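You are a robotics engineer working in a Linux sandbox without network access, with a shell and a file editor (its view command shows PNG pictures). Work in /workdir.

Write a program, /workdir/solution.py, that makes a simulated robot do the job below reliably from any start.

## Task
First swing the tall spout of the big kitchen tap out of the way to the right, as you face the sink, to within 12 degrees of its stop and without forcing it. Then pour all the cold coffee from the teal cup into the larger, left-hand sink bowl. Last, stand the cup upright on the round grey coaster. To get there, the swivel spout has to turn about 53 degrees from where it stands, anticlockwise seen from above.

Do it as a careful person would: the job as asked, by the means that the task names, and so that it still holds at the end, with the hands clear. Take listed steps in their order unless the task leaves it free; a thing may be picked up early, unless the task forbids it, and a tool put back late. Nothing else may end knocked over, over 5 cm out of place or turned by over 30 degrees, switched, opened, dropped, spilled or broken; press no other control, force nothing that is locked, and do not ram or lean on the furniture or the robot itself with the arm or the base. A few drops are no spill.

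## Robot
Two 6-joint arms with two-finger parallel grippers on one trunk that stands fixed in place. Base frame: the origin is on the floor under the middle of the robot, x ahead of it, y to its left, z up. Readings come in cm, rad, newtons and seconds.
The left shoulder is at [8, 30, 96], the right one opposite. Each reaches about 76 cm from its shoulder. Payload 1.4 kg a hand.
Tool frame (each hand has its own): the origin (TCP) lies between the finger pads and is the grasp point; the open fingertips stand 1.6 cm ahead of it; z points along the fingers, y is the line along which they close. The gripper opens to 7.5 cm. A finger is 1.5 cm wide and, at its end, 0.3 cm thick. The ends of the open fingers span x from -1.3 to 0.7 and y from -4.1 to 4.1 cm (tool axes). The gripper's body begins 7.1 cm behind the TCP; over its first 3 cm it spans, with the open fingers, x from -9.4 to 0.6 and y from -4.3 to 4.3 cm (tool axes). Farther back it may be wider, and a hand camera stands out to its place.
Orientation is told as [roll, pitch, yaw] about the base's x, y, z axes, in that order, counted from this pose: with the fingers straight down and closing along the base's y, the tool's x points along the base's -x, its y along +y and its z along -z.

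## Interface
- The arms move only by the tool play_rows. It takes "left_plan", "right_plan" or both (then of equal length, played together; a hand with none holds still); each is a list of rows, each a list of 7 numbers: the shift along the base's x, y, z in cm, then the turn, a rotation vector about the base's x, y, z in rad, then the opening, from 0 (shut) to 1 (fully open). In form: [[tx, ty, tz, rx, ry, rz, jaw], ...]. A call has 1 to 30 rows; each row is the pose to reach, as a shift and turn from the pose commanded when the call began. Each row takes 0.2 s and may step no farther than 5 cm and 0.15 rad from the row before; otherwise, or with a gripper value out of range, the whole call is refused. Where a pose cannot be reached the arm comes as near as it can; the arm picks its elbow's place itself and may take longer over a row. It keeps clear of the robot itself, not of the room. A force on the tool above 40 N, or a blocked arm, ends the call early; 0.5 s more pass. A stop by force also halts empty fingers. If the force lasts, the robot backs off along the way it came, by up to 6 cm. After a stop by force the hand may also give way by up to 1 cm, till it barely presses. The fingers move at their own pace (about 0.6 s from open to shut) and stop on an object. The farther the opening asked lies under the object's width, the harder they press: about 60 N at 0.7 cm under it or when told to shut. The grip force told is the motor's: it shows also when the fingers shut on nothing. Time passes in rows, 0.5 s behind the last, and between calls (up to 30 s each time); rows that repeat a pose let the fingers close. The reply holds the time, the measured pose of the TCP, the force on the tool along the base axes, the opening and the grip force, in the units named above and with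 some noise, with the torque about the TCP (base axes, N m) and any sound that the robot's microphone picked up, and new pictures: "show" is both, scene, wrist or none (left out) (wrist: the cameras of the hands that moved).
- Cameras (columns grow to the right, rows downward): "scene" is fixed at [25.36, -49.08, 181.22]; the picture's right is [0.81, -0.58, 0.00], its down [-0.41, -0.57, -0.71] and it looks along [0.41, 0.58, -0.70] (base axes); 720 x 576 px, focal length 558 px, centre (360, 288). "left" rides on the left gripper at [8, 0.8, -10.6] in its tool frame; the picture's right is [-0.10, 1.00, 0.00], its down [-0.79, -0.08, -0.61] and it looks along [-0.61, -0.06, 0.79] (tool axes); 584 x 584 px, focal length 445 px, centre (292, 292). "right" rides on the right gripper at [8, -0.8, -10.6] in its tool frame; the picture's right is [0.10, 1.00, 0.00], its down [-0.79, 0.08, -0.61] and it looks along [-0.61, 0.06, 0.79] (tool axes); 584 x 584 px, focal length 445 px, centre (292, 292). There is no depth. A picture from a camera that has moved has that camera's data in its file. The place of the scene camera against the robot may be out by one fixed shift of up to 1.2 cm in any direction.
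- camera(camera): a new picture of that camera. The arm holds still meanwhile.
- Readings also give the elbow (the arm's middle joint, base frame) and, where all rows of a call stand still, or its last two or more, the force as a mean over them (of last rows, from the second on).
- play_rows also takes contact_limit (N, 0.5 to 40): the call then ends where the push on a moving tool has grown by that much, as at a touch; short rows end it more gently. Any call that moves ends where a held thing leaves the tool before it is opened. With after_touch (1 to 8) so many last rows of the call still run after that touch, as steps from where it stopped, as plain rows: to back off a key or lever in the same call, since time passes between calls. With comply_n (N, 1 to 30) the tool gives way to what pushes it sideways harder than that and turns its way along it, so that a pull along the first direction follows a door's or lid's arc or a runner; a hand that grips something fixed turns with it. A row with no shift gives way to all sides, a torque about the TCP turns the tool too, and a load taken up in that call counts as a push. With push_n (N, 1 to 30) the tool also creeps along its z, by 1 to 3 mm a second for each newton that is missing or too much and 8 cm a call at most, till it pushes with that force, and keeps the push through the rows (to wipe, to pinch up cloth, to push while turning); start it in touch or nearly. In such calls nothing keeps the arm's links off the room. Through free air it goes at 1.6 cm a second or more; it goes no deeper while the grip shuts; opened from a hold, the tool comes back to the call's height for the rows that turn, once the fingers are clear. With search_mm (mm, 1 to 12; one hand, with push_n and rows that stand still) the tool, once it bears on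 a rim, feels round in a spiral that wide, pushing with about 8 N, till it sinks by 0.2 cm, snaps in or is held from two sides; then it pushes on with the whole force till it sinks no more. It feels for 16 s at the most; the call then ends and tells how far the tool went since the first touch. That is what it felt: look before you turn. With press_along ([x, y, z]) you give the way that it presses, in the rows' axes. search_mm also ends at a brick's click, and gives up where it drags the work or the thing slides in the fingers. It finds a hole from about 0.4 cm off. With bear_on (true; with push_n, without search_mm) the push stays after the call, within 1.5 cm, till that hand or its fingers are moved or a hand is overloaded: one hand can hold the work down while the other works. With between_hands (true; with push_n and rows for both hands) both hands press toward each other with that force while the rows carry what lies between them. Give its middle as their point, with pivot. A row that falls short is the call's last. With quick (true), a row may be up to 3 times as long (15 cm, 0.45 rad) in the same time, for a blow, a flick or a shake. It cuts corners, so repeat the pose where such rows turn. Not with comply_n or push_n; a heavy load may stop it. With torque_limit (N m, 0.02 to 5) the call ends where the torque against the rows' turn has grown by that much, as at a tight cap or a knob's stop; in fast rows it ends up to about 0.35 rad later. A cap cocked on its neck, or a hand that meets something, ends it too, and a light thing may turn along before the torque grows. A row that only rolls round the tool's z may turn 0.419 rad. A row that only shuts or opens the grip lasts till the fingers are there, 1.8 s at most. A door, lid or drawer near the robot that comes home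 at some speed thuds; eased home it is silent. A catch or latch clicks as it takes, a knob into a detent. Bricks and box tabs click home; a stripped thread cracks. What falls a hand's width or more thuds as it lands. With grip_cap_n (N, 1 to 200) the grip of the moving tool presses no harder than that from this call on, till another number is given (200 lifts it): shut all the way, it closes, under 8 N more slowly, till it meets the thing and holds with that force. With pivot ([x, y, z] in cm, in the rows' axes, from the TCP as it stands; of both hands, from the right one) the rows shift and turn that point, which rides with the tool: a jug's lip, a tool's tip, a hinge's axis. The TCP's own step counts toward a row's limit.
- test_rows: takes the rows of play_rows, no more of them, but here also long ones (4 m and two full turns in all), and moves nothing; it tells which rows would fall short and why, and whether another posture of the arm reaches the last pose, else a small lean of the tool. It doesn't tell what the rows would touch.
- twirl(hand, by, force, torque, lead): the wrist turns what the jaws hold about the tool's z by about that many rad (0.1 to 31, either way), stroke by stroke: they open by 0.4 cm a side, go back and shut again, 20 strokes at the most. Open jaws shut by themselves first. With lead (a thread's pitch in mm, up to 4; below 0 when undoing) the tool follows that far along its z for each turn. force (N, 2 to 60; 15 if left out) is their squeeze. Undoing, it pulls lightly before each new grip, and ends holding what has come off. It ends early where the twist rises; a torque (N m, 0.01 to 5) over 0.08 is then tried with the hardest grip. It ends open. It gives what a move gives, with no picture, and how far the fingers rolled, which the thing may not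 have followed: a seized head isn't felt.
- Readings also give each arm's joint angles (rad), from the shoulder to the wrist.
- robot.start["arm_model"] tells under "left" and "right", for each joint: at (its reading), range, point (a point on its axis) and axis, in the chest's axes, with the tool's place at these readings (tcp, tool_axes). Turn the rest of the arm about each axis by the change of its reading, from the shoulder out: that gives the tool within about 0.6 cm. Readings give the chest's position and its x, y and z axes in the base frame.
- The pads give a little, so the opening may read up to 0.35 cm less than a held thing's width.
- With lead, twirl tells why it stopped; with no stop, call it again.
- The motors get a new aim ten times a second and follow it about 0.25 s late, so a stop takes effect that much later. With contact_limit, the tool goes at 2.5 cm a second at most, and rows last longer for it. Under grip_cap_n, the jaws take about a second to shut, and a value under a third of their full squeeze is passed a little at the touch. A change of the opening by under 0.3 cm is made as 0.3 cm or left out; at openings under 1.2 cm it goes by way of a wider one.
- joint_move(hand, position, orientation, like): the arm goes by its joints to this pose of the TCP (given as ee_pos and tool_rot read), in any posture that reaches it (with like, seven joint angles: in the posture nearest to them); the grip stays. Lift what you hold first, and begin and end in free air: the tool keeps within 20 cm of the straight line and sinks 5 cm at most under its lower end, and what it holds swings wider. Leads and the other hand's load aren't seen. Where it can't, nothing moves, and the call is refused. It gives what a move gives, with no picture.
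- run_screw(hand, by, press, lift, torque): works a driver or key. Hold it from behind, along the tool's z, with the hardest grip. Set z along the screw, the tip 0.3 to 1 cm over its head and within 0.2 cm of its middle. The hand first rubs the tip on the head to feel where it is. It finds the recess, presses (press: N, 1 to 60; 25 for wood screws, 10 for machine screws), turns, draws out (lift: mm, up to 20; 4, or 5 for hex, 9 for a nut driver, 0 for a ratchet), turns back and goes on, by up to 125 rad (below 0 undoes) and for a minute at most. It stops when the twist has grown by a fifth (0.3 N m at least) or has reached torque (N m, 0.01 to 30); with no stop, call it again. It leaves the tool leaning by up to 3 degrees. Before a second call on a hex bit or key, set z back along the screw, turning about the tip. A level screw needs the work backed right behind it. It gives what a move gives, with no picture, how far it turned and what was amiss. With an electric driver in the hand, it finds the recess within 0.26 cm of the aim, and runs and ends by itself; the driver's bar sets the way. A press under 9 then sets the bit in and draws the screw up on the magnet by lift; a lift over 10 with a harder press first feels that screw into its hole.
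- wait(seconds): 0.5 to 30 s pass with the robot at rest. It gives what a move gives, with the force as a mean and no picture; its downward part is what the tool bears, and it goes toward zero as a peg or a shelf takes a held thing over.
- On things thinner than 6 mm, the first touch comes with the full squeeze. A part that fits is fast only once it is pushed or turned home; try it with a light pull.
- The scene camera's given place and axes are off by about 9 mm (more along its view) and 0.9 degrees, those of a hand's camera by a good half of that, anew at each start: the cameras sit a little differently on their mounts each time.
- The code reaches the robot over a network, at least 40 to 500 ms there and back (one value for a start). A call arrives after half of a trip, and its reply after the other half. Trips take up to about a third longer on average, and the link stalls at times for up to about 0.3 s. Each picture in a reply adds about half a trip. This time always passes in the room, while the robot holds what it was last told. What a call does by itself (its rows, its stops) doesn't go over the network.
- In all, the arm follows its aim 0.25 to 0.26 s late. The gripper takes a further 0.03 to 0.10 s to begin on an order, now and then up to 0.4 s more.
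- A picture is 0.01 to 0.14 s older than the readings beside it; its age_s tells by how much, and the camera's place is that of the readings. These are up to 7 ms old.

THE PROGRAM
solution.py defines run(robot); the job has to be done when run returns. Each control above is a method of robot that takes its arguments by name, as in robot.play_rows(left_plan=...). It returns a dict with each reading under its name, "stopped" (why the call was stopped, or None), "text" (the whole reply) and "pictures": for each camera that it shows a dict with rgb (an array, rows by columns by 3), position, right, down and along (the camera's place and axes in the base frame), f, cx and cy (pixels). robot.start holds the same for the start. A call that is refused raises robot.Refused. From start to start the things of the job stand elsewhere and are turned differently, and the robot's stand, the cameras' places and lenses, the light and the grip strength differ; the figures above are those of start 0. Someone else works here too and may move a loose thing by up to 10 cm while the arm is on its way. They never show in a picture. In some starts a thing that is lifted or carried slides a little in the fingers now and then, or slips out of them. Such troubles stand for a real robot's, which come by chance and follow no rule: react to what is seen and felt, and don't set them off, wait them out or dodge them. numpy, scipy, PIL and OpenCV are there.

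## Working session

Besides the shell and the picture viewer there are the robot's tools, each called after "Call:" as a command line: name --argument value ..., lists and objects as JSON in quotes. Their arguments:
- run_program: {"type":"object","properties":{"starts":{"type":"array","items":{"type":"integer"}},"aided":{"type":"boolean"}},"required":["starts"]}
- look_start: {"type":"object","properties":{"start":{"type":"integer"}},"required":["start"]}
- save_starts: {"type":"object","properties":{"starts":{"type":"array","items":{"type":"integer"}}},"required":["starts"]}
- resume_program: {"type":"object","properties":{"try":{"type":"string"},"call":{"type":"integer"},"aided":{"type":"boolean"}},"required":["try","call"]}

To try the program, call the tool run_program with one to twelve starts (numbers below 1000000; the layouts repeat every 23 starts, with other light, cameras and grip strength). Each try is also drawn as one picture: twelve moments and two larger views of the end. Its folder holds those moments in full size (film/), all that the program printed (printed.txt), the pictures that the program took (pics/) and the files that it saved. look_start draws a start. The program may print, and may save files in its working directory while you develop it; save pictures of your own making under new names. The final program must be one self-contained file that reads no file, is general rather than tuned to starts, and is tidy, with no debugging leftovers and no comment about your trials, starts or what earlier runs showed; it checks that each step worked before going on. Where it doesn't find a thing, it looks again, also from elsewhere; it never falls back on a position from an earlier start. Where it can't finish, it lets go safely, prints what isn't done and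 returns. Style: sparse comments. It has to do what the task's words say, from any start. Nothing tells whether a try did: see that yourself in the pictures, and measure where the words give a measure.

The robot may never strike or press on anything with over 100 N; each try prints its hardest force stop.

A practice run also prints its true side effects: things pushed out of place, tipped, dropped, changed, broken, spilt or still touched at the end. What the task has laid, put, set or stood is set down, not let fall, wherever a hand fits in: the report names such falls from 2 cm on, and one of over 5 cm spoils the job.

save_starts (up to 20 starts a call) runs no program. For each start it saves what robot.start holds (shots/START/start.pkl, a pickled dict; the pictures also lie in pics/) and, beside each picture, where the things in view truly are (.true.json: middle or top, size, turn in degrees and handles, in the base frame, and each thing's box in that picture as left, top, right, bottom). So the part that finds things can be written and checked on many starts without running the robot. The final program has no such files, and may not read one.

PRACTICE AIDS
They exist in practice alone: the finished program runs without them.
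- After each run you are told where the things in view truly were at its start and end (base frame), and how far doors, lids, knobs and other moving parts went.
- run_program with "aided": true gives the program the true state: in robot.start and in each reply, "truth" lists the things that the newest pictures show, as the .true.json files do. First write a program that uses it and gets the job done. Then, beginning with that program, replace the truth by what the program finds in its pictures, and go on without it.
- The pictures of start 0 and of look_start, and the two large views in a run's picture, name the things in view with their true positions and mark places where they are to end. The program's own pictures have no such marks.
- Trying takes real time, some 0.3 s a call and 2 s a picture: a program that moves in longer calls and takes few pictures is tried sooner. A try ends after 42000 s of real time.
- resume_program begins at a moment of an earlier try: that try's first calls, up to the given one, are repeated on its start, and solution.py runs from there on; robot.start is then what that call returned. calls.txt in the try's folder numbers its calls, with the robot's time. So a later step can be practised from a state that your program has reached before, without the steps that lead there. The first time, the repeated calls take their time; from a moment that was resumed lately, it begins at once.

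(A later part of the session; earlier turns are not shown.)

Call:
run_program --starts '[7,11,14,15,16,17,18,19,20,21,22]' --aided true

```text
start 7: the program ran to its end; ended at 123 s after 58 calls; force stops 0; side effects: none; picture: runs/010_start7/film.png
truly, at the start (base frame, cm): swivel spout middle [89.0, -18.7, 113.7], turned to -35.0 degrees (shut -49.0, open 21.0); teal coffee cup middle [61.9, 18.2, 95.8], turned 88.0 degrees; sink middle [69.3, -11.6, 77.5], turned -90.0 degrees; slate coaster middle [48.9, 28.3, 91.8], turned -65.0 degrees; blue sponge middle [65.0, -33.7, 88.9]; cutlery drawer middle [64.6, 37.3, 77.7], slid to 0.0 (shut 0.0, open 44.5)
truly, at the end (base frame, cm): swivel spout middle [90.7, -25.7, 113.7], turned to 14.3 degrees (shut -49.0, open 21.0); teal coffee cup middle [48.9, 29.6, 96.4], turned 116.0 degrees; sink middle [69.3, -11.6, 77.5], turned -90.0 degrees; slate coaster middle [48.9, 28.3, 91.8], turned -65.0 degrees; blue sponge middle [65.0, -33.7, 88.9]
truly, parts that move: swivel spout turns from -49 (shut) to 21 (open) degrees: -35 at the start, -35 to 14.4 on the way, 14.3 at the end; cutlery drawer slides from 0 (shut) to 445 (open) mm: 0 at the start, 0 to 0 on the way, 0 at the end; tap lever turns from 0 (shut) to 48 (open) degrees: 0 at the start, 0 to 0 on the way, 0 at the end; hand soap pump slides from 0 (shut) to 12 (open) mm: -0 at the start, -0 to -0 on the way, -0 at the end; counter soap pump slides from 0 (shut) to 13 (open) mm: -0 at the start, -0 to -0 on the way, -0 at the end
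The spout has been swung by about 52 degrees.
The cup has been tipped by about 109 degrees over the big bowl.
The cup stands on the coaster.

start 11: the program ran to its end; ended at 204 s after 92 calls; force stops 0; side effects: none; picture: runs/010_start11/film.png
truly, at the start (base frame, cm): swivel spout middle [79.0, 11.3, 113.7], turned to -35.0 degrees (shut -49.0, open 21.0); teal coffee cup middle [49.2, 46.5, 95.8], turned 63.0 degrees; sink middle [59.3, 18.4, 77.5], turned -90.0 degrees; slate coaster middle [33.4, 58.8, 91.8], turned -86.0 degrees; blue sponge middle [55.0, -3.7, 88.9]; sink stopper middle [51.0, 27.0, 69.4], turned -90.0 degrees; fork middle [63.8, 39.8, 102.6], turned -90.0 degrees; fork middle [62.3, 42.7, 102.4], turned 90.0 degrees; fork middle [65.3, 39.9, 102.5], turned -90.0 degrees; dessert spoon middle [64.8, -38.4, 100.8], turned 92.0 degrees; disposer plate middle [56.7, -19.3, 59.4], turned to 0.0 degrees (shut 0.0, open 360.0); dessert spoon middle [66.2, -38.4, 100.8], turned 93.0 degrees; pink rag middle [43.9, -49.1, 92.2], its own corners [[47.6, -37.6, 92.0], [56.3, -46.9, 91.8], [44.2, -62.6, 91.9], [30.7, -48.0, 91.9]], 86% lying open; dessert spoon middle [67.7, -38.4, 100.8], turned 93.0 degrees; red serving spoon middle [66.7, 43.5, 106.4], turned 103.0 degrees; dessert spoon middle [69.1, -38.4, 100.8], turned 94.0 degrees
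truly, at the end (base frame, cm): swivel spout middle [80.8, 4.2, 113.7], turned to 15.3 degrees (shut -49.0, open 21.0); teal coffee cup middle [34.7, 61.1, 96.4], turned 71.0 degrees; sink middle [59.3, 18.4, 77.5], turned -90.0 degrees; slate coaster middle [33.4, 58.8, 91.8], turned -86.0 degrees; pink rag middle [43.9, -49.1, 92.2], its own corners [[47.6, -37.6, 92.0], [56.3, -46.9, 91.8], [44.2, -62.6, 91.9], [30.7, -48.0, 91.9]], 86% lying open; fork middle [62.3, 42.7, 102.4], turned 90.0 degrees; fork middle [63.8, 39.8, 102.6], turned -90.0 degrees; dessert spoon middle [64.8, -38.4, 100.8], turned 92.0 degrees; fork middle [65.3, 39.9, 102.5], turned -90.0 degrees; dessert spoon middle [66.2, -38.4, 100.8], turned 93.0 degrees; clean sign magnet middle [30.3, -50.5, 72.5], turned -90.0 degrees; dessert spoon middle [67.7, -38.4, 100.8], turned 93.0 degrees; red serving spoon middle [66.7, 43.5, 106.4], turned 103.0 degrees; blue sponge middle [55.0, -3.7, 88.9]; dessert spoon middle [69.1, -38.4, 100.8], turned 94.0 degrees
truly, parts that move: swivel spout turns from -49 (shut) to 21 (open) degrees: -35 at the start, -35 to 15.3 on the way, 15.3 at the end; disposer plate turns from 0 (shut) to 360 (open) degrees: 0 at the start, 0 to 0 on the way, 0 at the end; cutlery drawer slides from 0 (shut) to 445 (open) mm: 0 at the start, 0 to 0 on the way, 0 at the end; tap lever turns from 0 (shut) to 48 (open) degrees: 0 at the start, 0 to 0 on the way, 0 at the end; hand soap pump slides from 0 (shut) to 12 (open) mm: -0 at the start, -0 to -0 on the way, -0 at the end; counter soap pump slides from 0 (shut) to 13 (open) mm: -0 at the start, -0 to -0 on the way, -0 at the end; filter tap lever turns from 0 (shut) to 50 (open) degrees: -0 at the start, -0 to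 -0 on the way, -0 at the end
The spout has been swung by about 51 degrees.
The cup has been tipped by about 107 degrees over the big bowl.
Taking the cup anew: the cup has slid in the fingers
The cup stands on the coaster.

start 14: the program ran to its end; ended at 123 s after 56 calls; force stops 0; side effects: none; picture: runs/010_start14/film.png
truly, at the start (base frame, cm): swivel spout middle [84.0, -13.7, 113.7], turned to -35.0 degrees (shut -49.0, open 21.0); teal coffee cup middle [56.8, 28.8, 95.8], turned 75.0 degrees; sink middle [64.3, -6.6, 77.5], turned -90.0 degrees; slate coaster middle [38.1, 23.7, 91.8], turned 99.0 degrees; blue sponge middle [60.0, -28.7, 88.9]; sink stopper middle [56.0, 2.0, 69.4], turned -90.0 degrees; fork middle [68.8, 14.8, 102.6], turned -90.0 degrees; fork middle [70.3, 14.9, 102.5], turned -90.0 degrees; cutlery drawer middle [59.6, 42.3, 77.7], slid to 0.0 (shut 0.0, open 44.5)
truly, at the end (base frame, cm): swivel spout middle [85.8, -20.7, 113.7], turned to 14.8 degrees (shut -49.0, open 21.0); teal coffee cup middle [39.8, 24.2, 96.4], turned 51.0 degrees; sink middle [64.3, -6.6, 77.5], turned -90.0 degrees; slate coaster middle [38.1, 23.7, 91.8], turned 99.0 degrees; blue sponge middle [60.0, -28.7, 88.9]; fork middle [67.3, 17.7, 102.4], turned 90.0 degrees; green bowl middle [70.1, 32.1, 99.6], turned -91.0 degrees; fork middle [68.8, 14.8, 102.6], turned -90.0 degrees
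truly, parts that move: swivel spout turns from -49 (shut) to 21 (open) degrees: -35 at the start, -35.6 to 14.8 on the way, 14.8 at the end; cutlery drawer slides from 0 (shut) to 445 (open) mm: 0 at the start, 0 to 0 on the way, 0 at the end; tap lever turns from 0 (shut) to 48 (open) degrees: 0 at the start, 0 to 0 on the way, 0 at the end; hand soap pump slides from 0 (shut) to 12 (open) mm: -0 at the start, -0 to -0 on the way, -0 at the end; counter soap pump slides from 0 (shut) to 13 (open) mm: -0 at the start, -0 to -0 on the way, -0 at the end
The spout has been swung by about 52 degrees.
The cup has been tipped by about 109 degrees over the big bowl.
The cup stands on the coaster.

start 15: the program ran to its end; ended at 128 s after 60 calls; force stops 0; side effects: none; picture: runs/010_start15/film.png
truly, at the start (base frame, cm): swivel spout middle [89.0, -8.7, 113.7], turned to -35.0 degrees (shut -49.0, open 21.0); teal coffee cup middle [61.1, 30.9, 95.8], turned -48.0 degrees; sink middle [69.3, -1.6, 77.5], turned -90.0 degrees; slate coaster middle [46.6, 35.0, 91.8], turned 100.0 degrees; blue sponge middle [65.0, -23.7, 88.9]; cutlery drawer middle [64.6, 47.3, 77.7], slid to 0.0 (shut 0.0, open 44.5); sink stopper middle [61.0, 7.0, 69.4], turned -90.0 degrees; fork middle [72.3, 22.7, 102.4], turned 90.0 degrees
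truly, at the end (base frame, cm): swivel spout middle [90.9, -15.9, 113.7], turned to 16.4 degrees (shut -49.0, open 21.0); teal coffee cup middle [48.5, 33.8, 96.4], turned -31.0 degrees; sink middle [69.3, -1.6, 77.5], turned -90.0 degrees; slate coaster middle [46.6, 35.0, 91.8], turned 99.0 degrees; blue sponge middle [65.0, -23.7, 88.9]
truly, parts that move: swivel spout turns from -49 (shut) to 21 (open) degrees: -35 at the start, -35 to 16.4 on the way, 16.4 at the end; cutlery drawer slides from 0 (shut) to 445 (open) mm: 0 at the start, 0 to 0 on the way, 0 at the end; tap lever turns from 0 (shut) to 48 (open) degrees: 0 at the start, 0 to 0 on the way, 0 at the end; hand soap pump slides from 0 (shut) to 12 (open) mm: -0 at the start, -0 to -0 on the way, -0 at the end; counter soap pump slides from 0 (shut) to 13 (open) mm: -0 at the start, -0 to -0 on the way, -0 at the end
The spout has been swung by about 52 degrees.
The cup has been tipped by about 111 degrees over the big bowl.
The cup stands on the coaster.

start 16: the program ran to its end; ended at 133 s after 70 calls; force stops 0; side effects: none; picture: runs/010_start16/film.png
truly, at the start (base frame, cm): swivel spout middle [89.0, -13.7, 113.7], turned to -35.0 degrees (shut -49.0, open 21.0); teal coffee cup middle [60.8, 27.9, 95.8], turned -150.0 degrees; sink middle [69.3, -6.6, 77.5], turned -90.0 degrees; slate coaster middle [46.5, 29.6, 91.8], turned -142.0 degrees; blue sponge middle [65.0, -28.7, 88.9]; cutlery drawer middle [64.6, 42.3, 77.7], slid to 0.0 (shut 0.0, open 44.5)
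truly, at the end (base frame, cm): swivel spout middle [90.6, -20.4, 113.7], turned to 12.5 degrees (shut -49.0, open 21.0); teal coffee cup middle [46.2, 29.3, 96.4], turned -126.0 degrees; sink middle [69.3, -6.6, 77.5], turned -90.0 degrees; slate coaster middle [46.5, 29.6, 91.8], turned -142.0 degrees; blue sponge middle [65.0, -28.7, 88.9]
truly, parts that move: swivel spout turns from -49 (shut) to 21 (open) degrees: -35 at the start, -35.2 to 12.7 on the way, 12.5 at the end; cutlery drawer slides from 0 (shut) to 445 (open) mm: 0 at the start, 0 to 0 on the way, 0 at the end; tap lever turns from 0 (shut) to 48 (open) degrees: 0 at the start, 0 to 0 on the way, 0 at the end; hand soap pump slides from 0 (shut) to 12 (open) mm: -0 at the start, -0 to -0 on the way, -0 at the end; counter soap pump slides from 0 (shut) to 13 (open) mm: -0 at the start, -0 to -0 on the way, -0 at the end
The spout has been swung by about 51 degrees.
The cup has been tipped by about 111 degrees over the big bowl.
The cup stands on the coaster.

start 17: the program ran to its end; ended at 173 s after 83 calls; force stops 0; side effects: none; picture: runs/010_start17/film.png
truly, at the start (base frame, cm): swivel spout middle [84.0, -13.7, 113.7], turned to -35.0 degrees (shut -49.0, open 21.0); teal coffee cup middle [50.7, 21.5, 95.8], turned 82.0 degrees; sink middle [64.3, -6.6, 77.5], turned -90.0 degrees; slate coaster middle [51.1, 34.8, 91.8], turned 17.0 degrees; blue sponge middle [60.0, -28.7, 88.9]; sink stopper middle [56.0, 2.0, 69.4], turned -90.0 degrees; fork middle [68.8, 14.8, 102.6], turned -90.0 degrees; fork middle [70.3, 14.9, 102.5], turned -90.0 degrees; cutlery drawer middle [59.6, 42.3, 77.7], slid to 0.0 (shut 0.0, open 44.5)
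truly, at the end (base frame, cm): swivel spout middle [85.8, -20.7, 113.7], turned to 14.7 degrees (shut -49.0, open 21.0); teal coffee cup middle [51.4, 36.8, 96.4], turned 110.0 degrees; sink middle [64.3, -6.6, 77.5], turned -90.0 degrees; slate coaster middle [51.1, 34.8, 91.8], turned 17.0 degrees; blue sponge middle [60.0, -28.7, 88.9]; fork middle [67.3, 17.7, 102.4], turned 90.0 degrees; green bowl middle [70.1, 32.1, 99.6], turned -91.0 degrees; fork middle [68.8, 14.8, 102.6], turned -90.0 degrees; cutlery drawer middle [59.6, 42.3, 77.7], slid to 0.0 (shut 0.0, open 44.5)
truly, parts that move: swivel spout turns from -49 (shut) to 21 (open) degrees: -35 at the start, -35.2 to 14.7 on the way, 14.7 at the end; cutlery drawer slides from 0 (shut) to 445 (open) mm: 0 at the start, 0 to 0 on the way, 0 at the end; tap lever turns from 0 (shut) to 48 (open) degrees: 0 at the start, 0 to 0 on the way, 0 at the end; hand soap pump slides from 0 (shut) to 12 (open) mm: -0 at the start, -0 to -0 on the way, -0 at the end; counter soap pump slides from 0 (shut) to 13 (open) mm: -0 at the start, -0 to -0 on the way, -0 at the end; filter tap lever turns from 0 (shut) to 50 (open) degrees: -0 at the start, -0 to -0 on the way, -0 at the end
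The spout has been swung by about 52 degrees.
Taking the cup anew: the cup has slid in the fingers
The cup has been tipped by about 107 degrees over the big bowl.
The cup stands on the coaster.

start 18: the program ran to its end; ended at 119 s after 59 calls; force stops 0; side effects: none; picture: runs/010_start18/film.png
truly, at the start (base frame, cm): swivel spout middle [84.0, -18.7, 113.7], turned to -35.0 degrees (shut -49.0, open 21.0); teal coffee cup middle [54.9, 23.7, 95.8], turned -157.0 degrees; sink middle [64.3, -11.6, 77.5], turned -90.0 degrees; slate coaster middle [41.5, 16.4, 91.8], turned -8.0 degrees; blue sponge middle [60.0, -33.7, 88.9]; sink stopper middle [56.0, -3.0, 69.4], turned -90.0 degrees; fork middle [68.8, 9.8, 102.6], turned -90.0 degrees; fork middle [70.3, 9.9, 102.5], turned -90.0 degrees; fork middle [67.3, 12.7, 102.4], turned 90.0 degrees; cutlery drawer middle [59.6, 37.3, 77.7], slid to 0.0 (shut 0.0, open 44.5)
truly, at the end (base frame, cm): swivel spout middle [85.7, -25.7, 113.7], turned to 14.3 degrees (shut -49.0, open 21.0); teal coffee cup middle [40.3, 15.4, 96.4], turned -159.0 degrees; sink middle [64.3, -11.6, 77.5], turned -90.0 degrees; slate coaster middle [41.5, 16.4, 91.8], turned -8.0 degrees; blue sponge middle [60.0, -33.7, 88.9]; green bowl middle [70.1, 27.1, 99.6], turned -91.0 degrees; fork middle [67.3, 12.7, 102.4], turned 90.0 degrees; cutlery drawer middle [59.6, 37.3, 77.7], slid to 0.0 (shut 0.0, open 44.5)
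truly, parts that move: swivel spout turns from -49 (shut) to 21 (open) degrees: -35 at the start, -35.4 to 14.3 on the way, 14.3 at the end; cutlery drawer slides from 0 (shut) to 445 (open) mm: 0 at the start, 0 to 0 on the way, 0 at the end; tap lever turns from 0 (shut) to 48 (open) degrees: 0 at the start, 0 to 0 on the way, 0 at the end; hand soap pump slides from 0 (shut) to 12 (open) mm: -0 at the start, -0 to -0 on the way, -0 at the end; counter soap pump slides from 0 (shut) to 13 (open) mm: -0 at the start, -0 to -0 on the way, -0 at the end; filter tap lever turns from 0 (shut) to 50 (open) degrees: -0 at the start, -0 to -0 on the way, -0 at the end
The spout has been swung by about 53 degrees.
The cup has been tipped by about 111 degrees over the big bowl.
The cup stands on the coaster.

start 19: the program ran to its end; ended at 167 s after 78 calls; force stops 0; side effects: none; picture: runs/010_start19/film.png
truly, at the start (base frame, cm): swivel spout middle [84.0, -13.7, 113.7], turned to -35.0 degrees (shut -49.0, open 21.0); teal coffee cup middle [57.4, 25.0, 95.8], turned -103.0 degrees; sink middle [64.3, -6.6, 77.5], turned -90.0 degrees; slate coaster middle [38.1, 20.6, 91.8], turned 173.0 degrees; blue sponge middle [60.0, -28.7, 88.9]; sink stopper middle [56.0, 2.0, 69.4], turned -90.0 degrees; cutlery drawer middle [59.6, 42.3, 77.7], slid to 0.0 (shut 0.0, open 44.5); green bowl middle [70.1, 32.1, 99.6], turned -91.0 degrees; fork middle [68.8, 14.8, 102.6], turned -90.0 degrees; fork middle [70.3, 14.9, 102.5], turned -90.0 degrees
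truly, at the end (base frame, cm): swivel spout middle [85.7, -20.6, 113.7], turned to 13.9 degrees (shut -49.0, open 21.0); teal coffee cup middle [39.6, 18.9, 96.4], turned -73.0 degrees; sink middle [64.3, -6.6, 77.5], turned -90.0 degrees; slate coaster middle [38.1, 20.6, 91.8], turned 173.0 degrees; blue sponge middle [60.0, -28.7, 88.9]; fork middle [67.3, 17.7, 102.4], turned 90.0 degrees; green bowl middle [70.1, 32.1, 99.6], turned -91.0 degrees; fork middle [68.8, 14.8, 102.6], turned -90.0 degrees
truly, parts that move: swivel spout turns from -49 (shut) to 21 (open) degrees: -35 at the start, -35.6 to 13.9 on the way, 13.9 at the end; cutlery drawer slides from 0 (shut) to 445 (open) mm: 0 at the start, 0 to 0 on the way, 0 at the end; tap lever turns from 0 (shut) to 48 (open) degrees: 0 at the start, 0 to 0 on the way, 0 at the end; hand soap pump slides from 0 (shut) to 12 (open) mm: -0 at the start, -0 to -0 on the way, -0 at the end; counter soap pump slides from 0 (shut) to 13 (open) mm: -0 at the start, -0 to -0 on the way, -0 at the end; filter tap lever turns from 0 (shut) to 50 (open) degrees: -0 at the start, -0 to -0 on the way, -0 at the end
The spout has been swung by about 52 degrees.
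   STOPPED 38 stopped in row 7 (left hand): the held thing left the tool; the commanded pose is now the measured one
Taking the cup anew: stopped in row 7 (left hand): the held thing left the tool; the commanded pose is now the measured one
The cup has been tipped by about 111 degrees over the big bowl.
The cup stands on the coaster.

start 20: the program ran to its end; ended at 148 s after 59 calls; force stops 0; side effects: none; picture: runs/010_start20/film.png
truly, at the start (base frame, cm): swivel spout middle [84.0, -13.7, 113.7], turned to -35.0 degrees (shut -49.0, open 21.0); teal coffee cup middle [53.6, 25.6, 95.8], turned -134.0 degrees; sink middle [64.3, -6.6, 77.5], turned -90.0 degrees; slate coaster middle [39.4, 29.2, 91.8], turned -127.0 degrees; blue sponge middle [60.0, -28.7, 88.9]; sink stopper middle [56.0, 2.0, 69.4], turned -90.0 degrees; disposer plate middle [61.7, -44.3, 59.4], turned to 0.0 degrees (shut 0.0, open 360.0); fork middle [68.8, 14.8, 102.6], turned -90.0 degrees; fork middle [70.3, 14.9, 102.5], turned -90.0 degrees; cutlery drawer middle [59.6, 42.3, 77.7], slid to 0.0 (shut 0.0, open 44.5)
truly, at the end (base frame, cm): swivel spout middle [85.7, -20.6, 113.7], turned to 14.0 degrees (shut -49.0, open 21.0); teal coffee cup middle [39.9, 27.0, 96.4], turned -107.0 degrees; sink middle [64.3, -6.6, 77.5], turned -90.0 degrees; slate coaster middle [39.4, 29.2, 91.8], turned -127.0 degrees; blue sponge middle [60.0, -28.7, 88.9]; fork middle [67.3, 17.7, 102.4], turned 90.0 degrees; green bowl middle [70.1, 32.1, 99.6], turned -91.0 degrees; fork middle [68.8, 14.8, 102.6], turned -90.0 degrees; cutlery drawer middle [59.6, 42.3, 77.7], slid to 0.0 (shut 0.0, open 44.5)
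truly, parts that move: swivel spout turns from -49 (shut) to 21 (open) degrees: -35 at the start, -35.9 to 14 on the way, 14 at the end; disposer plate turns from 0 (shut) to 360 (open) degrees: 0 at the start, 0 to 0 on the way, 0 at the end; cutlery drawer slides from 0 (shut) to 445 (open) mm: 0 at the start, 0 to 0 on the way, 0 at the end; tap lever turns from 0 (shut) to 48 (open) degrees: 0 at the start, 0 to 0 on the way, 0 at the end; hand soap pump slides from 0 (shut) to 12 (open) mm: -0 at the start, -0 to -0 on the way, -0 at the end; counter soap pump slides from 0 (shut) to 13 (open) mm: -0 at the start, -0 to -0 on the way, -0 at the end
The spout has been swung by about 52 degrees.
The cup has been tipped by about 111 degrees over the big bowl.
The cup stands on the coaster.

start 21: the program ran to its end; ended at 172 s after 81 calls; force stops 0; side effects: none; picture: runs/010_start21/film.png
truly, at the start (base frame, cm): swivel spout middle [79.0, 11.3, 113.7], turned to -35.0 degrees (shut -49.0, open 21.0); teal coffee cup middle [50.2, 48.1, 95.8], turned -24.0 degrees; sink middle [59.3, 18.4, 77.5], turned -90.0 degrees; slate coaster middle [33.1, 59.7, 91.8], turned -178.0 degrees; blue sponge middle [55.0, -3.7, 88.9]; sink stopper middle [51.0, 27.0, 69.4], turned -90.0 degrees; fork middle [63.8, 39.8, 102.6], turned -90.0 degrees; fork middle [62.3, 42.7, 102.4], turned 90.0 degrees; fork middle [65.3, 39.9, 102.5], turned -90.0 degrees; dessert spoon middle [64.8, -38.4, 100.8], turned 92.0 degrees; disposer plate middle [56.7, -19.3, 59.4], turned to 0.0 degrees (shut 0.0, open 360.0); dessert spoon middle [66.2, -38.4, 100.8], turned 93.0 degrees; red serving spoon middle [66.7, 43.5, 106.4], turned 103.0 degrees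; pink rag middle [43.9, -49.1, 92.2], its own corners [[47.6, -37.6, 92.0], [56.3, -46.9, 91.8], [44.2, -62.6, 91.9], [30.7, -48.0, 91.9]], 86% lying open; dessert spoon middle [67.7, -38.4, 100.8], turned 93.0 degrees; dessert spoon middle [69.1, -38.4, 100.8], turned 94.0 degrees
truly, at the end (base frame, cm): swivel spout middle [80.8, 4.3, 113.7], turned to 14.7 degrees (shut -49.0, open 21.0); teal coffee cup middle [33.5, 60.1, 96.4], turned -20.0 degrees; sink middle [59.3, 18.4, 77.5], turned -90.0 degrees; slate coaster middle [33.1, 59.7, 91.8], turned -178.0 degrees; pink rag middle [43.9, -49.1, 92.2], its own corners [[47.6, -37.6, 92.0], [56.3, -46.9, 91.8], [44.2, -62.6, 91.9], [30.7, -48.0, 91.9]], 86% lying open; fork middle [62.3, 42.7, 102.4], turned 90.0 degrees; fork middle [63.8, 39.8, 102.6], turned -90.0 degrees; dessert spoon middle [64.8, -38.4, 100.8], turned 92.0 degrees; fork middle [65.3, 39.9, 102.5], turned -90.0 degrees; dessert spoon middle [66.2, -38.4, 100.8], turned 93.0 degrees; clean sign magnet middle [30.3, -50.5, 72.5], turned -90.0 degrees; dessert spoon middle [67.7, -38.4, 100.8], turned 93.0 degrees; red serving spoon middle [66.7, 43.5, 106.4], turned 103.0 degrees; dessert spoon middle [69.1, -38.4, 100.8], turned 94.0 degrees; blue sponge middle [55.0, -3.7, 88.9]
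truly, parts that move: swivel spout turns from -49 (shut) to 21 (open) degrees: -35 at the start, -35.1 to 14.7 on the way, 14.7 at the end; disposer plate turns from 0 (shut) to 360 (open) degrees: 0 at the start, 0 to 0 on the way, 0 at the end; cutlery drawer slides from 0 (shut) to 445 (open) mm: 0 at the start, 0 to 0 on the way, 0 at the end; tap lever turns from 0 (shut) to 48 (open) degrees: 0 at the start, 0 to 0 on the way, 0 at the end; hand soap pump slides from 0 (shut) to 12 (open) mm: -0 at the start, -0 to -0 on the way, -0 at the end; counter soap pump slides from 0 (shut) to 13 (open) mm: -0 at the start, -0 to -0 on the way, -0 at the end; filter tap lever turns from 0 (shut) to 50 (open) degrees: -0 at the start, -0 to -0 on the way, -0 at the end
The spout has been swung by about 52 degrees.
The cup has been tipped by about 111 degrees over the big bowl.
Taking the cup anew: the cup has slid in the fingers
The cup stands on the coaster.

start 22: the program ran to its end; ended at 192 s after 83 calls; force stops 0; side effects: none; picture: runs/010_start22/film.png
truly, at the start (base frame, cm): swivel spout middle [84.0, -13.7, 113.7], turned to -35.0 degrees (shut -49.0, open 21.0); teal coffee cup middle [56.1, 26.9, 95.8], turned -87.0 degrees; sink middle [64.3, -6.6, 77.5], turned -90.0 degrees; slate coaster middle [41.3, 21.3, 91.8], turned -113.0 degrees; blue sponge middle [60.0, -28.7, 88.9]; sink stopper middle [56.0, 2.0, 69.4], turned -90.0 degrees; fork middle [68.8, 14.8, 102.6], turned -90.0 degrees; fork middle [70.3, 14.9, 102.5], turned -90.0 degrees; cutlery drawer middle [59.6, 42.3, 77.7], slid to 0.0 (shut 0.0, open 44.5)
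truly, at the end (base frame, cm): swivel spout middle [85.7, -20.7, 113.7], turned to 14.4 degrees (shut -49.0, open 21.0); teal coffee cup middle [41.6, 18.7, 96.4], turned -117.0 degrees; sink middle [64.3, -6.6, 77.5], turned -90.0 degrees; slate coaster middle [41.3, 21.3, 91.8], turned -113.0 degrees; blue sponge middle [60.0, -28.7, 88.9]; fork middle [67.3, 17.7, 102.4], turned 90.0 degrees; green bowl middle [70.1, 32.1, 99.6], turned -91.0 degrees; fork middle [68.8, 14.8, 102.6], turned -90.0 degrees; cutlery drawer middle [59.6, 42.3, 77.7], slid to 0.0 (shut 0.0, open 44.5)
truly, parts that move: swivel spout turns from -49 (shut) to 21 (open) degrees: -35 at the start, -35.9 to 14.4 on the way, 14.4 at the end; cutlery drawer slides from 0 (shut) to 445 (open) mm: 0 at the start, 0 to 0 on the way, 0 at the end; tap lever turns from 0 (shut) to 48 (open) degrees: 0 at the start, 0 to 0 on the way, 0 at the end; hand soap pump slides from 0 (shut) to 12 (open) mm: -0 at the start, -0 to -0 on the way, -0 at the end; counter soap pump slides from 0 (shut) to 13 (open) mm: -0 at the start, -0 to -0 on the way, -0 at the end
The spout has been swung by about 52 degrees.
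Taking the cup anew: the cup has slid in the fingers
The cup has been tipped by about 111 degrees over the big bowl.
The cup stands on the coaster.
```

```bash
cd /workdir && ls && cat build.sh && wc -l src/*.py && cat src/f_job.py
```

```text
build.sh
cal.py
cal2.py
cal3.py
cal4.py
camfix.pkl
dev.py
ed.py
lib.py
mont.py
mount.pkl
old
pics
rep.sh
runs
sheet.py
shots
show.py
solution.py
src
start0
t1.py
t2.py
t3.py
t4.py
t5.py
t6.py
t7.py
t8.py
tab.py
v
#!/bin/sh
cd /workdir; cat src/[a-f]_*.py > solution.py
[ "$1" = dev ] && cat src/shim.py >> solution.py
[ "$1" = log ] && sed 's/^OVERRIDE = True/OVERRIDE = False/' src/shim.py >> solution.py
python -c "import solution" && wc -l solution.py
   53 src/a_head.py
  145 src/b_arm.py
   70 src/c_models.py
  154 src/d_view.py
  126 src/e_find.py
  106 src/edges.py
  467 src/f_job.py
   75 src/kin.py
  143 src/shim.py
 1339 total


# ---------------------------------------------------------------- the job

CAMERA_IN_TOOL, CAMERA_TILT = np.array([8.0, 0.0, -10.6]), 37.7 * DEG
SWING = 52 * DEG
FULL_WEIGHT, EMPTY_WEIGHT = 3.4, 2.6
RIM_OPENING, SHUT_ON_NOTHING = 4.5, 0.25
RIM = np.array([0.0, 0.0, CUP_HEIGHT])
TURN_SPOUT, POUR, STAND_CUP = "swing the spout aside", "pour the coffee into the big bowl", "stand the cup on the coaster"


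class Failed(Exception):
    """A step can't be finished."""


class Slipped(Exception):
    """The cup no longer sits well in the fingers."""


def vantage(arm, target, dip, distance, aside=0.0, below=17 * DEG):
    """A pose from which the hand camera looks down on the target, under the fingertips."""
    yaw = arm.azimuth(target)
    changes = itertools.product(range(-20, 45, 5), (0, -3, -6, -9), (0, 5, 10))
    for steeper, farther, lower in sorted(changes, key=lambda c: abs(c[0]) - 3 * c[1] + 3 * c[2]):
        slope = dip + steeper * DEG
        eye = target - (distance + farther) * (np.cos(slope) * heading(yaw + aside) - np.sin(slope) * UP)
        axes = tool(yaw, np.pi / 2 - CAMERA_TILT - slope + below + lower * DEG)
        pose = Pose(eye - axes @ CAMERA_IN_TOOL, axes)
        if (eye - arm.root) @ heading(yaw) > 11 and pose.pos[2] > COUNTER + 12 and arm.reaches(pose):
            return pose
    return None


def rim_hold(side, lean):
    """The cup in the tool frame, pinched by its left (1) or right (-1) wall as deep as the inner finger fits."""
    axes = tool(0.0, lean).T
    depth = np.interp(lean / DEG, [45, 50, 55, 60], [2.3, 1.85, 1.5, 1.2])
    return Pose(axes @ [-1.05, -3.05 * side, depth - CUP_HEIGHT], axes)


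def at_spout(arm, pivot, angle, back, lean=102 * DEG):
    head = pivot + SPOUT_REACH * heading(angle) + SPOUT_GRIP_HEIGHT * UP
    yaw = arm.azimuth(head)
    return Pose(head - back * heading(yaw), tool(yaw, lean))


def standing(held, foot, yaw):
    """The tool pose that stands a held cup upright on this spot."""
    return chain(Pose(foot, about("z", yaw)), inverse(held))


def backed_out(pose, height):
    """Up and back along the middle of the wedge-shaped fingers."""
    return shifted(pose, height * (UP - 0.55 * heading(bearing(pose.axes[:, 2]))))


def tilt(pose):
    return np.arccos(np.clip(pose.axes[2, 2], -1, 1))


def rim_shift(change):
    return change.pos + change.axes @ RIM - RIM


class Job:
    def __init__(self, robot):
        self.robot = robot
        self.left, self.right = Arm(robot, "left"), Arm(robot, "right")
        self.undone = [TURN_SPOUT, POUR, STAND_CUP]
        self.sink = self.cup_at = self.coaster_at = None
        # The cup in the tool frame: as it is carried, as it was last seen, and as it was seen when gripped.
        self.held = self.seen = self.first_seen = None
        self.side = 1

    # Looking

    def scene(self):
        return View(self.robot.camera(camera="scene")["pictures"]["scene"])

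    def look(self, arm):
        picture = self.robot.camera(camera=arm.hand)["pictures"][arm.hand]
        view = View(picture, arm.pose.pos, arm.pose.axes @ arm.mount)
        for hull in gripper_hulls(arm.width):
            view.hide(arm.pose.pos + hull @ arm.pose.axes.T)
        if self.held and arm is self.left:
            self.check_hold(view)
            cup = chain(arm.pose, self.seen)
            view.hide(cup.pos + cup_hull() @ cup.axes.T)
        return view

    def look_at(self, arm, target, *manner):
        pose = vantage(arm, target, *manner)
        if not pose:
            return None
        arm.move(pose)
        return self.look(arm)

    def survey(self, arm, target):
        """Views from the scene camera, then from the hand in several directions."""
        yield self.scene()
        for angle in (0, 25 * DEG, -25 * DEG):
            aim = arm.root + about("z", angle) @ (target - arm.root)
            view = self.look_at(arm, aim, 42 * DEG, 0.85 * apart(aim, arm.root), 0.0, 12 * DEG)
            if view:
                yield view
        self.park(arm)
        yield self.scene()

    def calibrate(self, arm):
        """Finds how the hand camera sits on its mount, from where it shows the fingers."""
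        view = self.look(arm).within(arm.pose)
        view.free = np.ones_like(view.free)
        fit = view.locate(Shape(finger_edges(arm.width)), np.zeros(3), [0.5] * 3, skew=0.1 * DEG)
        if fit.edges > 0.45:
            arm.mount = arm.mount - fit.pos

    def park(self, arm):
        if arm.aim.pos[2] < COUNTER + 10:
            above = np.r_[arm.aim.pos[:2], COUNTER + 10.5]
            rises = [Pose(above, tool(arm.azimuth(above), lean * DEG)) for lean in range(10, 100, 5)]
            arm.move(next(filter(arm.reaches, rises), rises[-1]))
        arm.move(Pose(arm.root + [22, 0, 11], tool(0.0, 20 * DEG)))

    def by_sink(self, x, y, z=0.0):
        return self.sink.pos + self.sink.axes @ [x, y, z]

    # The spout

    def inspect_tap(self, arm, pivot, angle, back, spread, angle_spread):
        for farther, lean in ((0, 0), (5, 6), (2, -6)):
            arm.move(at_spout(arm, pivot, angle, back + farther, (83 - 0.8 * back + lean) * DEG))
            tap = find_tap(self.look(arm), pivot, spread, angle, angle_spread)
            if tap:
                return tap
        return None

    def seek_tap(self):
        for view in self.survey(self.right, np.array([65.0, -10.0, COUNTER])):
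            sink = find_sink(view)
            tap = sink and find_tap(view, sink.pos, 1.5, sink.yaw + np.pi, 18 * DEG)
            tap = tap and self.inspect_tap(self.right, tap.pos, tap.yaw, 22, 2.5, 6 * DEG)
            if tap:
                self.sink = Pose(np.r_[(sink.pos[:2] + 2 * tap.pos[:2]) / 3, COUNTER], about("z", sink.yaw / 2))
                return tap
        raise Failed("the tap was not found")

    def plan_swing(self, arm, tap, angle):
        """The largest part of a swing that an arm can reach, and how deep it can grip the head for that."""
        plans = [(0.0, 0.0)]
        for depth in (1.5, 1.0, 0.5, 0.0):
            plans += [(a, depth) for a in itertools.takewhile(
                lambda a: arm.reaches(at_spout(arm, tap.pos, tap.yaw + a, -depth)), np.linspace(0, angle, 25))]
        return max(plans)

    def lead_spout(self, arm, tap, angle, depth):
        """Leads the spout round by its head in a light grip; gives the angle that the hand went, and if it held."""
        asked = turned = 0.0
        try:
            arm.move(at_spout(arm, tap.pos, tap.yaw, 7))
            arm.move(at_spout(arm, tap.pos, tap.yaw, -depth), step=1.5)
            arm.settle()
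            origin = arm.pose.pos - depth * arm.pose.axes[:, 2]
            arm.grip(0.0, 8, grip_cap_n=10)
            for _ in range(4):
                if arm.width < 1.5 or turned > angle - DEG or asked > angle + 5 * DEG:
                    break
                more = min(angle - turned, 9 * DEG) if asked else 0.9 * angle
                steps = np.linspace(asked, asked + more, int(more / (2 * DEG)) + 3)[1:]
                arm.play([at_spout(arm, tap.pos, tap.yaw + a, -depth) for a in steps])
                asked += more
                chord = apart(arm.pose.pos - depth * arm.pose.axes[:, 2], origin)
                turned = 2 * np.arcsin(chord / (2 * SPOUT_REACH))
            held = arm.width > 1.5
            release = at_spout(arm, tap.pos, tap.yaw + turned, -depth)
        except Stopped:
            held, release = False, arm.aim
        arm.jaw = FULL_OPENING
        arm.play([release] * 5, grip_cap_n=200)
        arm.move(shifted(release, -8.5 * heading(bearing(release.axes[:, 2]))), step=1.5)
        return turned, held

    def swing_spout(self):
        tap, arm, left_over = self.seek_tap(), self.right, SWING
        for _ in range(5):
            if not self.plan_swing(arm, tap, left_over)[0]:
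                self.park(arm)
                arm = self.left if arm is self.right else self.right
                tap = self.inspect_tap(arm, tap.pos, tap.yaw, 22, 2.5, 4 * DEG) or tap
            tap = self.inspect_tap(arm, tap.pos, tap.yaw, 11, 1.2, 3 * DEG) or tap
            angle, depth = self.plan_swing(arm, tap, left_over)
            if not angle:
                continue
            turned, held = self.lead_spout(arm, tap, angle, depth)
            after = self.inspect_tap(arm, tap.pos, tap.yaw + turned, 22, 1.5, (6 if held else 15) * DEG)
            if after and not (held and abs(after.yaw - tap.yaw - turned) < 7 * DEG):
                turned = after.yaw - tap.yaw
            elif not held:
                break
            left_over -= turned
            if left_over < 3.5 * DEG:
                print(f"The spout has been swung by about {(SWING - left_over) / DEG:.0f} degrees.")
                self.undone.remove(TURN_SPOUT)
                self.park(arm)
                return
            tap = after or tap._replace(yaw=tap.yaw + turned)
        raise Failed("the spout did not turn far enough")

    # Taking the cup

    def follow_cup(self, guess):
        """Looks at the cup from above till it is where it was last seen."""
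        for _ in range(3):
            view = self.look_at(self.left, guess + RIM / 2, 50 * DEG, 31)
            cup = view and find_cup(view, guess, 5)
            if not cup or apart(cup.pos, guess) < 5:
                return cup and (cup, view)
            guess = cup.pos
        return None

    def seek_cup(self):
        seen = self.cup_at is not None and self.follow_cup(self.cup_at)
        for view in () if seen else self.survey(self.left, self.by_sink(-42, 43)):
            cup = find_cup(view, self.by_sink(-42, 43), 12)
            seen = cup and self.follow_cup(cup.pos)
            if seen:
                break
        if not seen:
            raise Failed("the cup was not found standing on the counter")
        self.cup_at = seen[0].pos
        return seen

    def choose_hold(self, cup, handle):
        """Side, lean and yaw of a pinch that keeps the handle away from the fingers and from the lip."""
        options = []
        for side in (1, -1):
            for lean in np.array([45, 50, 55, 60]) * DEG:
                for offset in np.arange(-30, 31, 5) * DEG:
                    yaw = self.left.azimuth(cup.pos) + offset
                    grasp = standing(rim_hold(side, lean), cup.pos, yaw)
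                    gap = abs(wrap(handle - yaw - side * np.pi / 2))
                    if gap > 55 * DEG and self.left.reaches(grasp, shifted(grasp, 4 * UP)):
                        cost = abs(offset) + 4 * lean + 2 * max(0, gap - 150 * DEG) + 0.5 * max(0, 80 * DEG - gap)
                        options.append((cost, side, lean, yaw))
        if not options:
            raise Failed("the cup is out of reach")
        return min(options)[1:]

    def pinch(self, held, grasp):
        """Brings the fingers down round the cup's wall and shuts them, if the cup is seen there."""
        arm = self.left
        arm.move(backed_out(grasp, 4))
        arm.settle()
        arm.move(grasp, step=1.0)
        for _ in range(2):
            offset = find_held(self.look(arm), chain(arm.pose, held), [0.5, 0.5, 0.7])
            if not offset or np.linalg.norm(rim_shift(offset)) > 2.5:
                return False
            if abs(rim_shift(offset)[2]) < 0.4:
                break
            arm.move(shifted(arm.aim, rim_shift(offset) * UP), step=1.0)
        arm.grip(0.0)
        gripped = SHUT_ON_NOTHING < arm.width < 2.4
        offset = gripped and find_held(self.look(arm), chain(arm.pose, held), [0.25, 0.15, 0.5])
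        if not offset:
            arm.grip(RIM_OPENING)
            return False
        self.held = chain(held, Pose(rim_shift(offset), np.eye(3)))
        self.seen = self.first_seen = chain(held, offset)
        arm.load_at = self.held.pos + 4 * self.held.axes[:, 2]
        return True

    def pick_cup(self):
        arm = self.left
        for _ in range(5):
            arm.jaw = RIM_OPENING
            cup, view = self.seek_cup()
            self.side, lean, yaw = self.choose_hold(cup, find_handle(view, cup))
            held = rim_hold(self.side, lean)
            arm.move(backed_out(standing(held, cup.pos, yaw), 5.5))
            near = find_cup(self.look(arm), cup.pos, 2)
            if not near or apart(near.pos, cup.pos) > 2.5:
                continue
            grasp = standing(held, near.pos, yaw)
            if self.pinch(held, Pose(grasp.pos, turn(-(cup.skew + near.skew) * [0.5, 0.5, 0]) @ grasp.axes)):
                arm.play([arm.aim] * 3, load=FULL_WEIGHT if POUR in self.undone else EMPTY_WEIGHT)
                arm.move(backed_out(arm.aim, 3), step=0.8)
                self.look(arm)
                return
            arm.move(backed_out(arm.aim, 6), step=1.5)
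        raise Failed("the cup could not be gripped")

    def check_hold(self, view):
        """Follows how the cup sits in the fingers."""
        arm = self.left
        change = arm.width > SHUT_ON_NOTHING and find_held(view, chain(arm.pose, self.seen), [0.2, 0.1, 0.4])
        if not change:
            raise Slipped("the cup has slipped")
        if np.linalg.norm(rim_shift(change)) > 0.35 or tilt(change) > 3.5 * DEG:
            self.held, self.seen = chain(self.held, change), chain(self.seen, change)
            slide = chain(inverse(self.first_seen), self.seen)
            if tilt(slide) > 15 * DEG or rim_shift(slide)[2] < -1.2:
                raise Slipped("the cup has slid in the fingers")

    # Pouring

    def carry(self, foot, step=1.6):
        yaw = self.left.azimuth(foot) + self.side * 3.2 / apart(foot, self.left.root)
        self.left.move(standing(self.held, foot, yaw), step=step, swing=0.06)

    def tipping(self, stage):
        """Tool pose at a stage of the pour from 0 to 1, with the cup's lip kept over the bowl."""
        arm = self.left
        bowl = self.by_sink(*BOWL_FROM_TAP)
        lean = np.arctan2(-self.held.axes[0, 2], -self.held.axes[2, 2])
        axes = tool(0.0, lean + (100 * DEG - lean) * stage, self.side * 1.92 * stage)
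        to_lip = axes @ (self.held.pos + self.held.axes @ [0, -self.side * CUP_RADIUS, CUP_HEIGHT])
        to_wrist = axes @ WRIST_IN_TOOL - to_lip
        for reach in min(np.clip(apart(bowl, arm.root), 58, 65), 57 + 20 * stage) - np.arange(0, 5, 0.25):
            lip = arm.root + reach * heading(arm.azimuth(bowl))
            lip[2] = COUNTER + 12.5 - 4.5 * stage
            swing = about("z", arm.azimuth(lip) + np.arcsin(to_wrist[1] / reach))
            pose = Pose(lip - swing @ to_lip, swing @ axes)
            if arm.reaches(pose):
                break
        return pose

    def leave_bowl(self):
        stage = tilt(chain(self.left.aim, self.held)) / (110 * DEG)
        if stage > 0.1:
            self.left.play([self.tipping(s) for s in np.linspace(min(stage, 1), 0, 24)])
        self.carry(self.by_sink(-44, 24, 4))

    def pour(self):
        arm = self.left
        x, y, _ = (chain(arm.aim, self.held).pos - self.sink.pos) @ self.sink.axes
        for y in (y, 24):
            self.carry(self.by_sink(min(x, -41), y, 3.5))
        arm.move(self.tipping(0), step=1.6, swing=0.06)
        self.look(arm)
        arm.play([self.tipping(s) for s in np.linspace(0, 0.35, 12)])
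        arm.play([self.tipping(s) for s in np.linspace(0.35, 1, 28)], load=EMPTY_WEIGHT)
        arm.play([arm.aim] * 12)
        self.look(arm)
        tipped = tilt(chain(arm.pose, self.held))
        if tipped < 98 * DEG:
            raise Slipped("the cup did not tip far enough")
        print(f"The cup has been tipped by about {tipped / DEG:.0f} degrees over the big bowl.")
        self.undone.remove(POUR)
        self.leave_bowl()

    # Setting the cup down

    def follow_coaster(self, guess):
        """Looks past the cup at the coaster till it is where it was last seen."""
        for aside in (22, 22, 32, 22):
            view = self.look_at(self.left, guess, 42 * DEG, 29, self.side * aside * DEG, 12 * DEG)
            coaster = view and find_coaster(view, guess, 5)
            if not coaster or apart(coaster.pos, guess) < 4:
                return coaster
            guess = coaster.pos
        return None

    def seek_coaster(self):
        coaster = self.coaster_at is not None and self.follow_coaster(self.coaster_at)
        for view in () if coaster else self.survey(self.left, self.by_sink(-47, 43)):
            coaster = find_coaster(view, self.by_sink(-47, 43), 9)
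            coaster = coaster and self.follow_coaster(coaster.pos)
            if coaster:
                break
        if not coaster:
            raise Failed("the coaster was not found")
        self.coaster_at = coaster.pos
        return coaster.pos + COASTER_HEIGHT * UP

    def set_down(self, foot):
        """Lowers the cup till its weight no longer draws the hand down, and lets go."""
        arm = self.left
        self.carry(foot + 0.5 * UP, step=0.5)
        for _ in range(5):
            arm.play([arm.aim] * 6, load=0.0)
            sunk = arm.aim.pos[2] - arm.pose.pos[2]
            if abs(sunk) > 0.2:
                arm.move(shifted(arm.aim, -sunk * UP), step=0.5)
            if arm.aim.pos[2] - arm.pose.pos[2] < 0.3:
                break
        arm.grip(RIM_OPENING)
        self.cup_at, self.held = foot, None
        arm.move(backed_out(arm.aim, 6), step=1.2)

    def stand_cup(self):
        foot = self.seek_coaster()
        self.carry(foot + 3 * UP)
        self.left.settle()
        self.look(self.left)
        self.set_down(foot)

    def off_coaster(self):
        """How far the standing cup is from the coaster's middle."""
        for dip, aside in ((50, 0), (40, 20), (40, -20)):
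            view = self.look_at(self.left, self.cup_at + 2 * UP, dip * DEG, 32, aside * DEG)
            cup = view and find_cup(view, self.cup_at, 3)
            if cup:
                view = view.levelled(cup.skew)
                view.hide(cup.pos + cup_hull(), 2)
                coaster = find_covered(view, cup.pos - COASTER_HEIGHT * UP) or find_coaster(view, cup.pos, 6)
                if coaster:
                    self.cup_at, self.coaster_at = cup.pos, coaster.pos
                    return apart(cup.pos, coaster.pos)
        return np.inf

    def let_go(self):
        """Frees the left hand; a cup that is still in it is first stood on the counter."""
        arm = self.left
        if self.held and arm.width > SHUT_ON_NOTHING:
            if ((arm.aim.pos - self.sink.pos) @ self.sink.axes)[1] < 24:
                self.leave_bowl()
            self.carry(self.cup_at + 3 * UP)
            self.set_down(self.cup_at)
        else:
            if self.held:
                self.cup_at = np.r_[chain(arm.pose, self.held).pos[:2], COUNTER]
            self.held, arm.load = None, 0.0
            arm.move(shifted(arm.aim, max(0.0, COUNTER + 14 - arm.aim.pos[2]) * UP), step=1.5)

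    def pour_and_stand(self):
        coaster = find_coaster(self.scene(), self.by_sink(-47, 43), 9)
        self.coaster_at = coaster and coaster.pos
        for attempt in range(7):
            try:
                self.pick_cup()
                if POUR in self.undone:
                    self.pour()
                self.stand_cup()
                if self.off_coaster() < 1.5 + 0.3 * attempt:
                    print("The cup stands on the coaster.")
                    self.undone.remove(STAND_CUP)
                    return
            except (Slipped, Stopped) as trouble:
                print(f"Taking the cup anew: {trouble}")
                self.let_go()
        raise Failed("the cup could not be brought onto the coaster")

    def work(self):
        for arm in (self.right, self.left):
            arm.jaw = FULL_OPENING
            self.park(arm)
            self.calibrate(arm)
        self.swing_spout()
        self.pour_and_stand()

    def withdraw(self):
        if self.held:
            self.let_go()
        for arm in (self.left, self.right):
            self.park(arm)


def run(robot):
    job = Job(robot)
    for part in (job.work, job.withdraw):
        try:
            part()
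        except (Failed, Slipped, Stopped, robot.Refused) as trouble:
            print(f"Stopped: {trouble}")
    if job.undone:
        print("Not done: " + "; ".join(job.undone) + ".")
```

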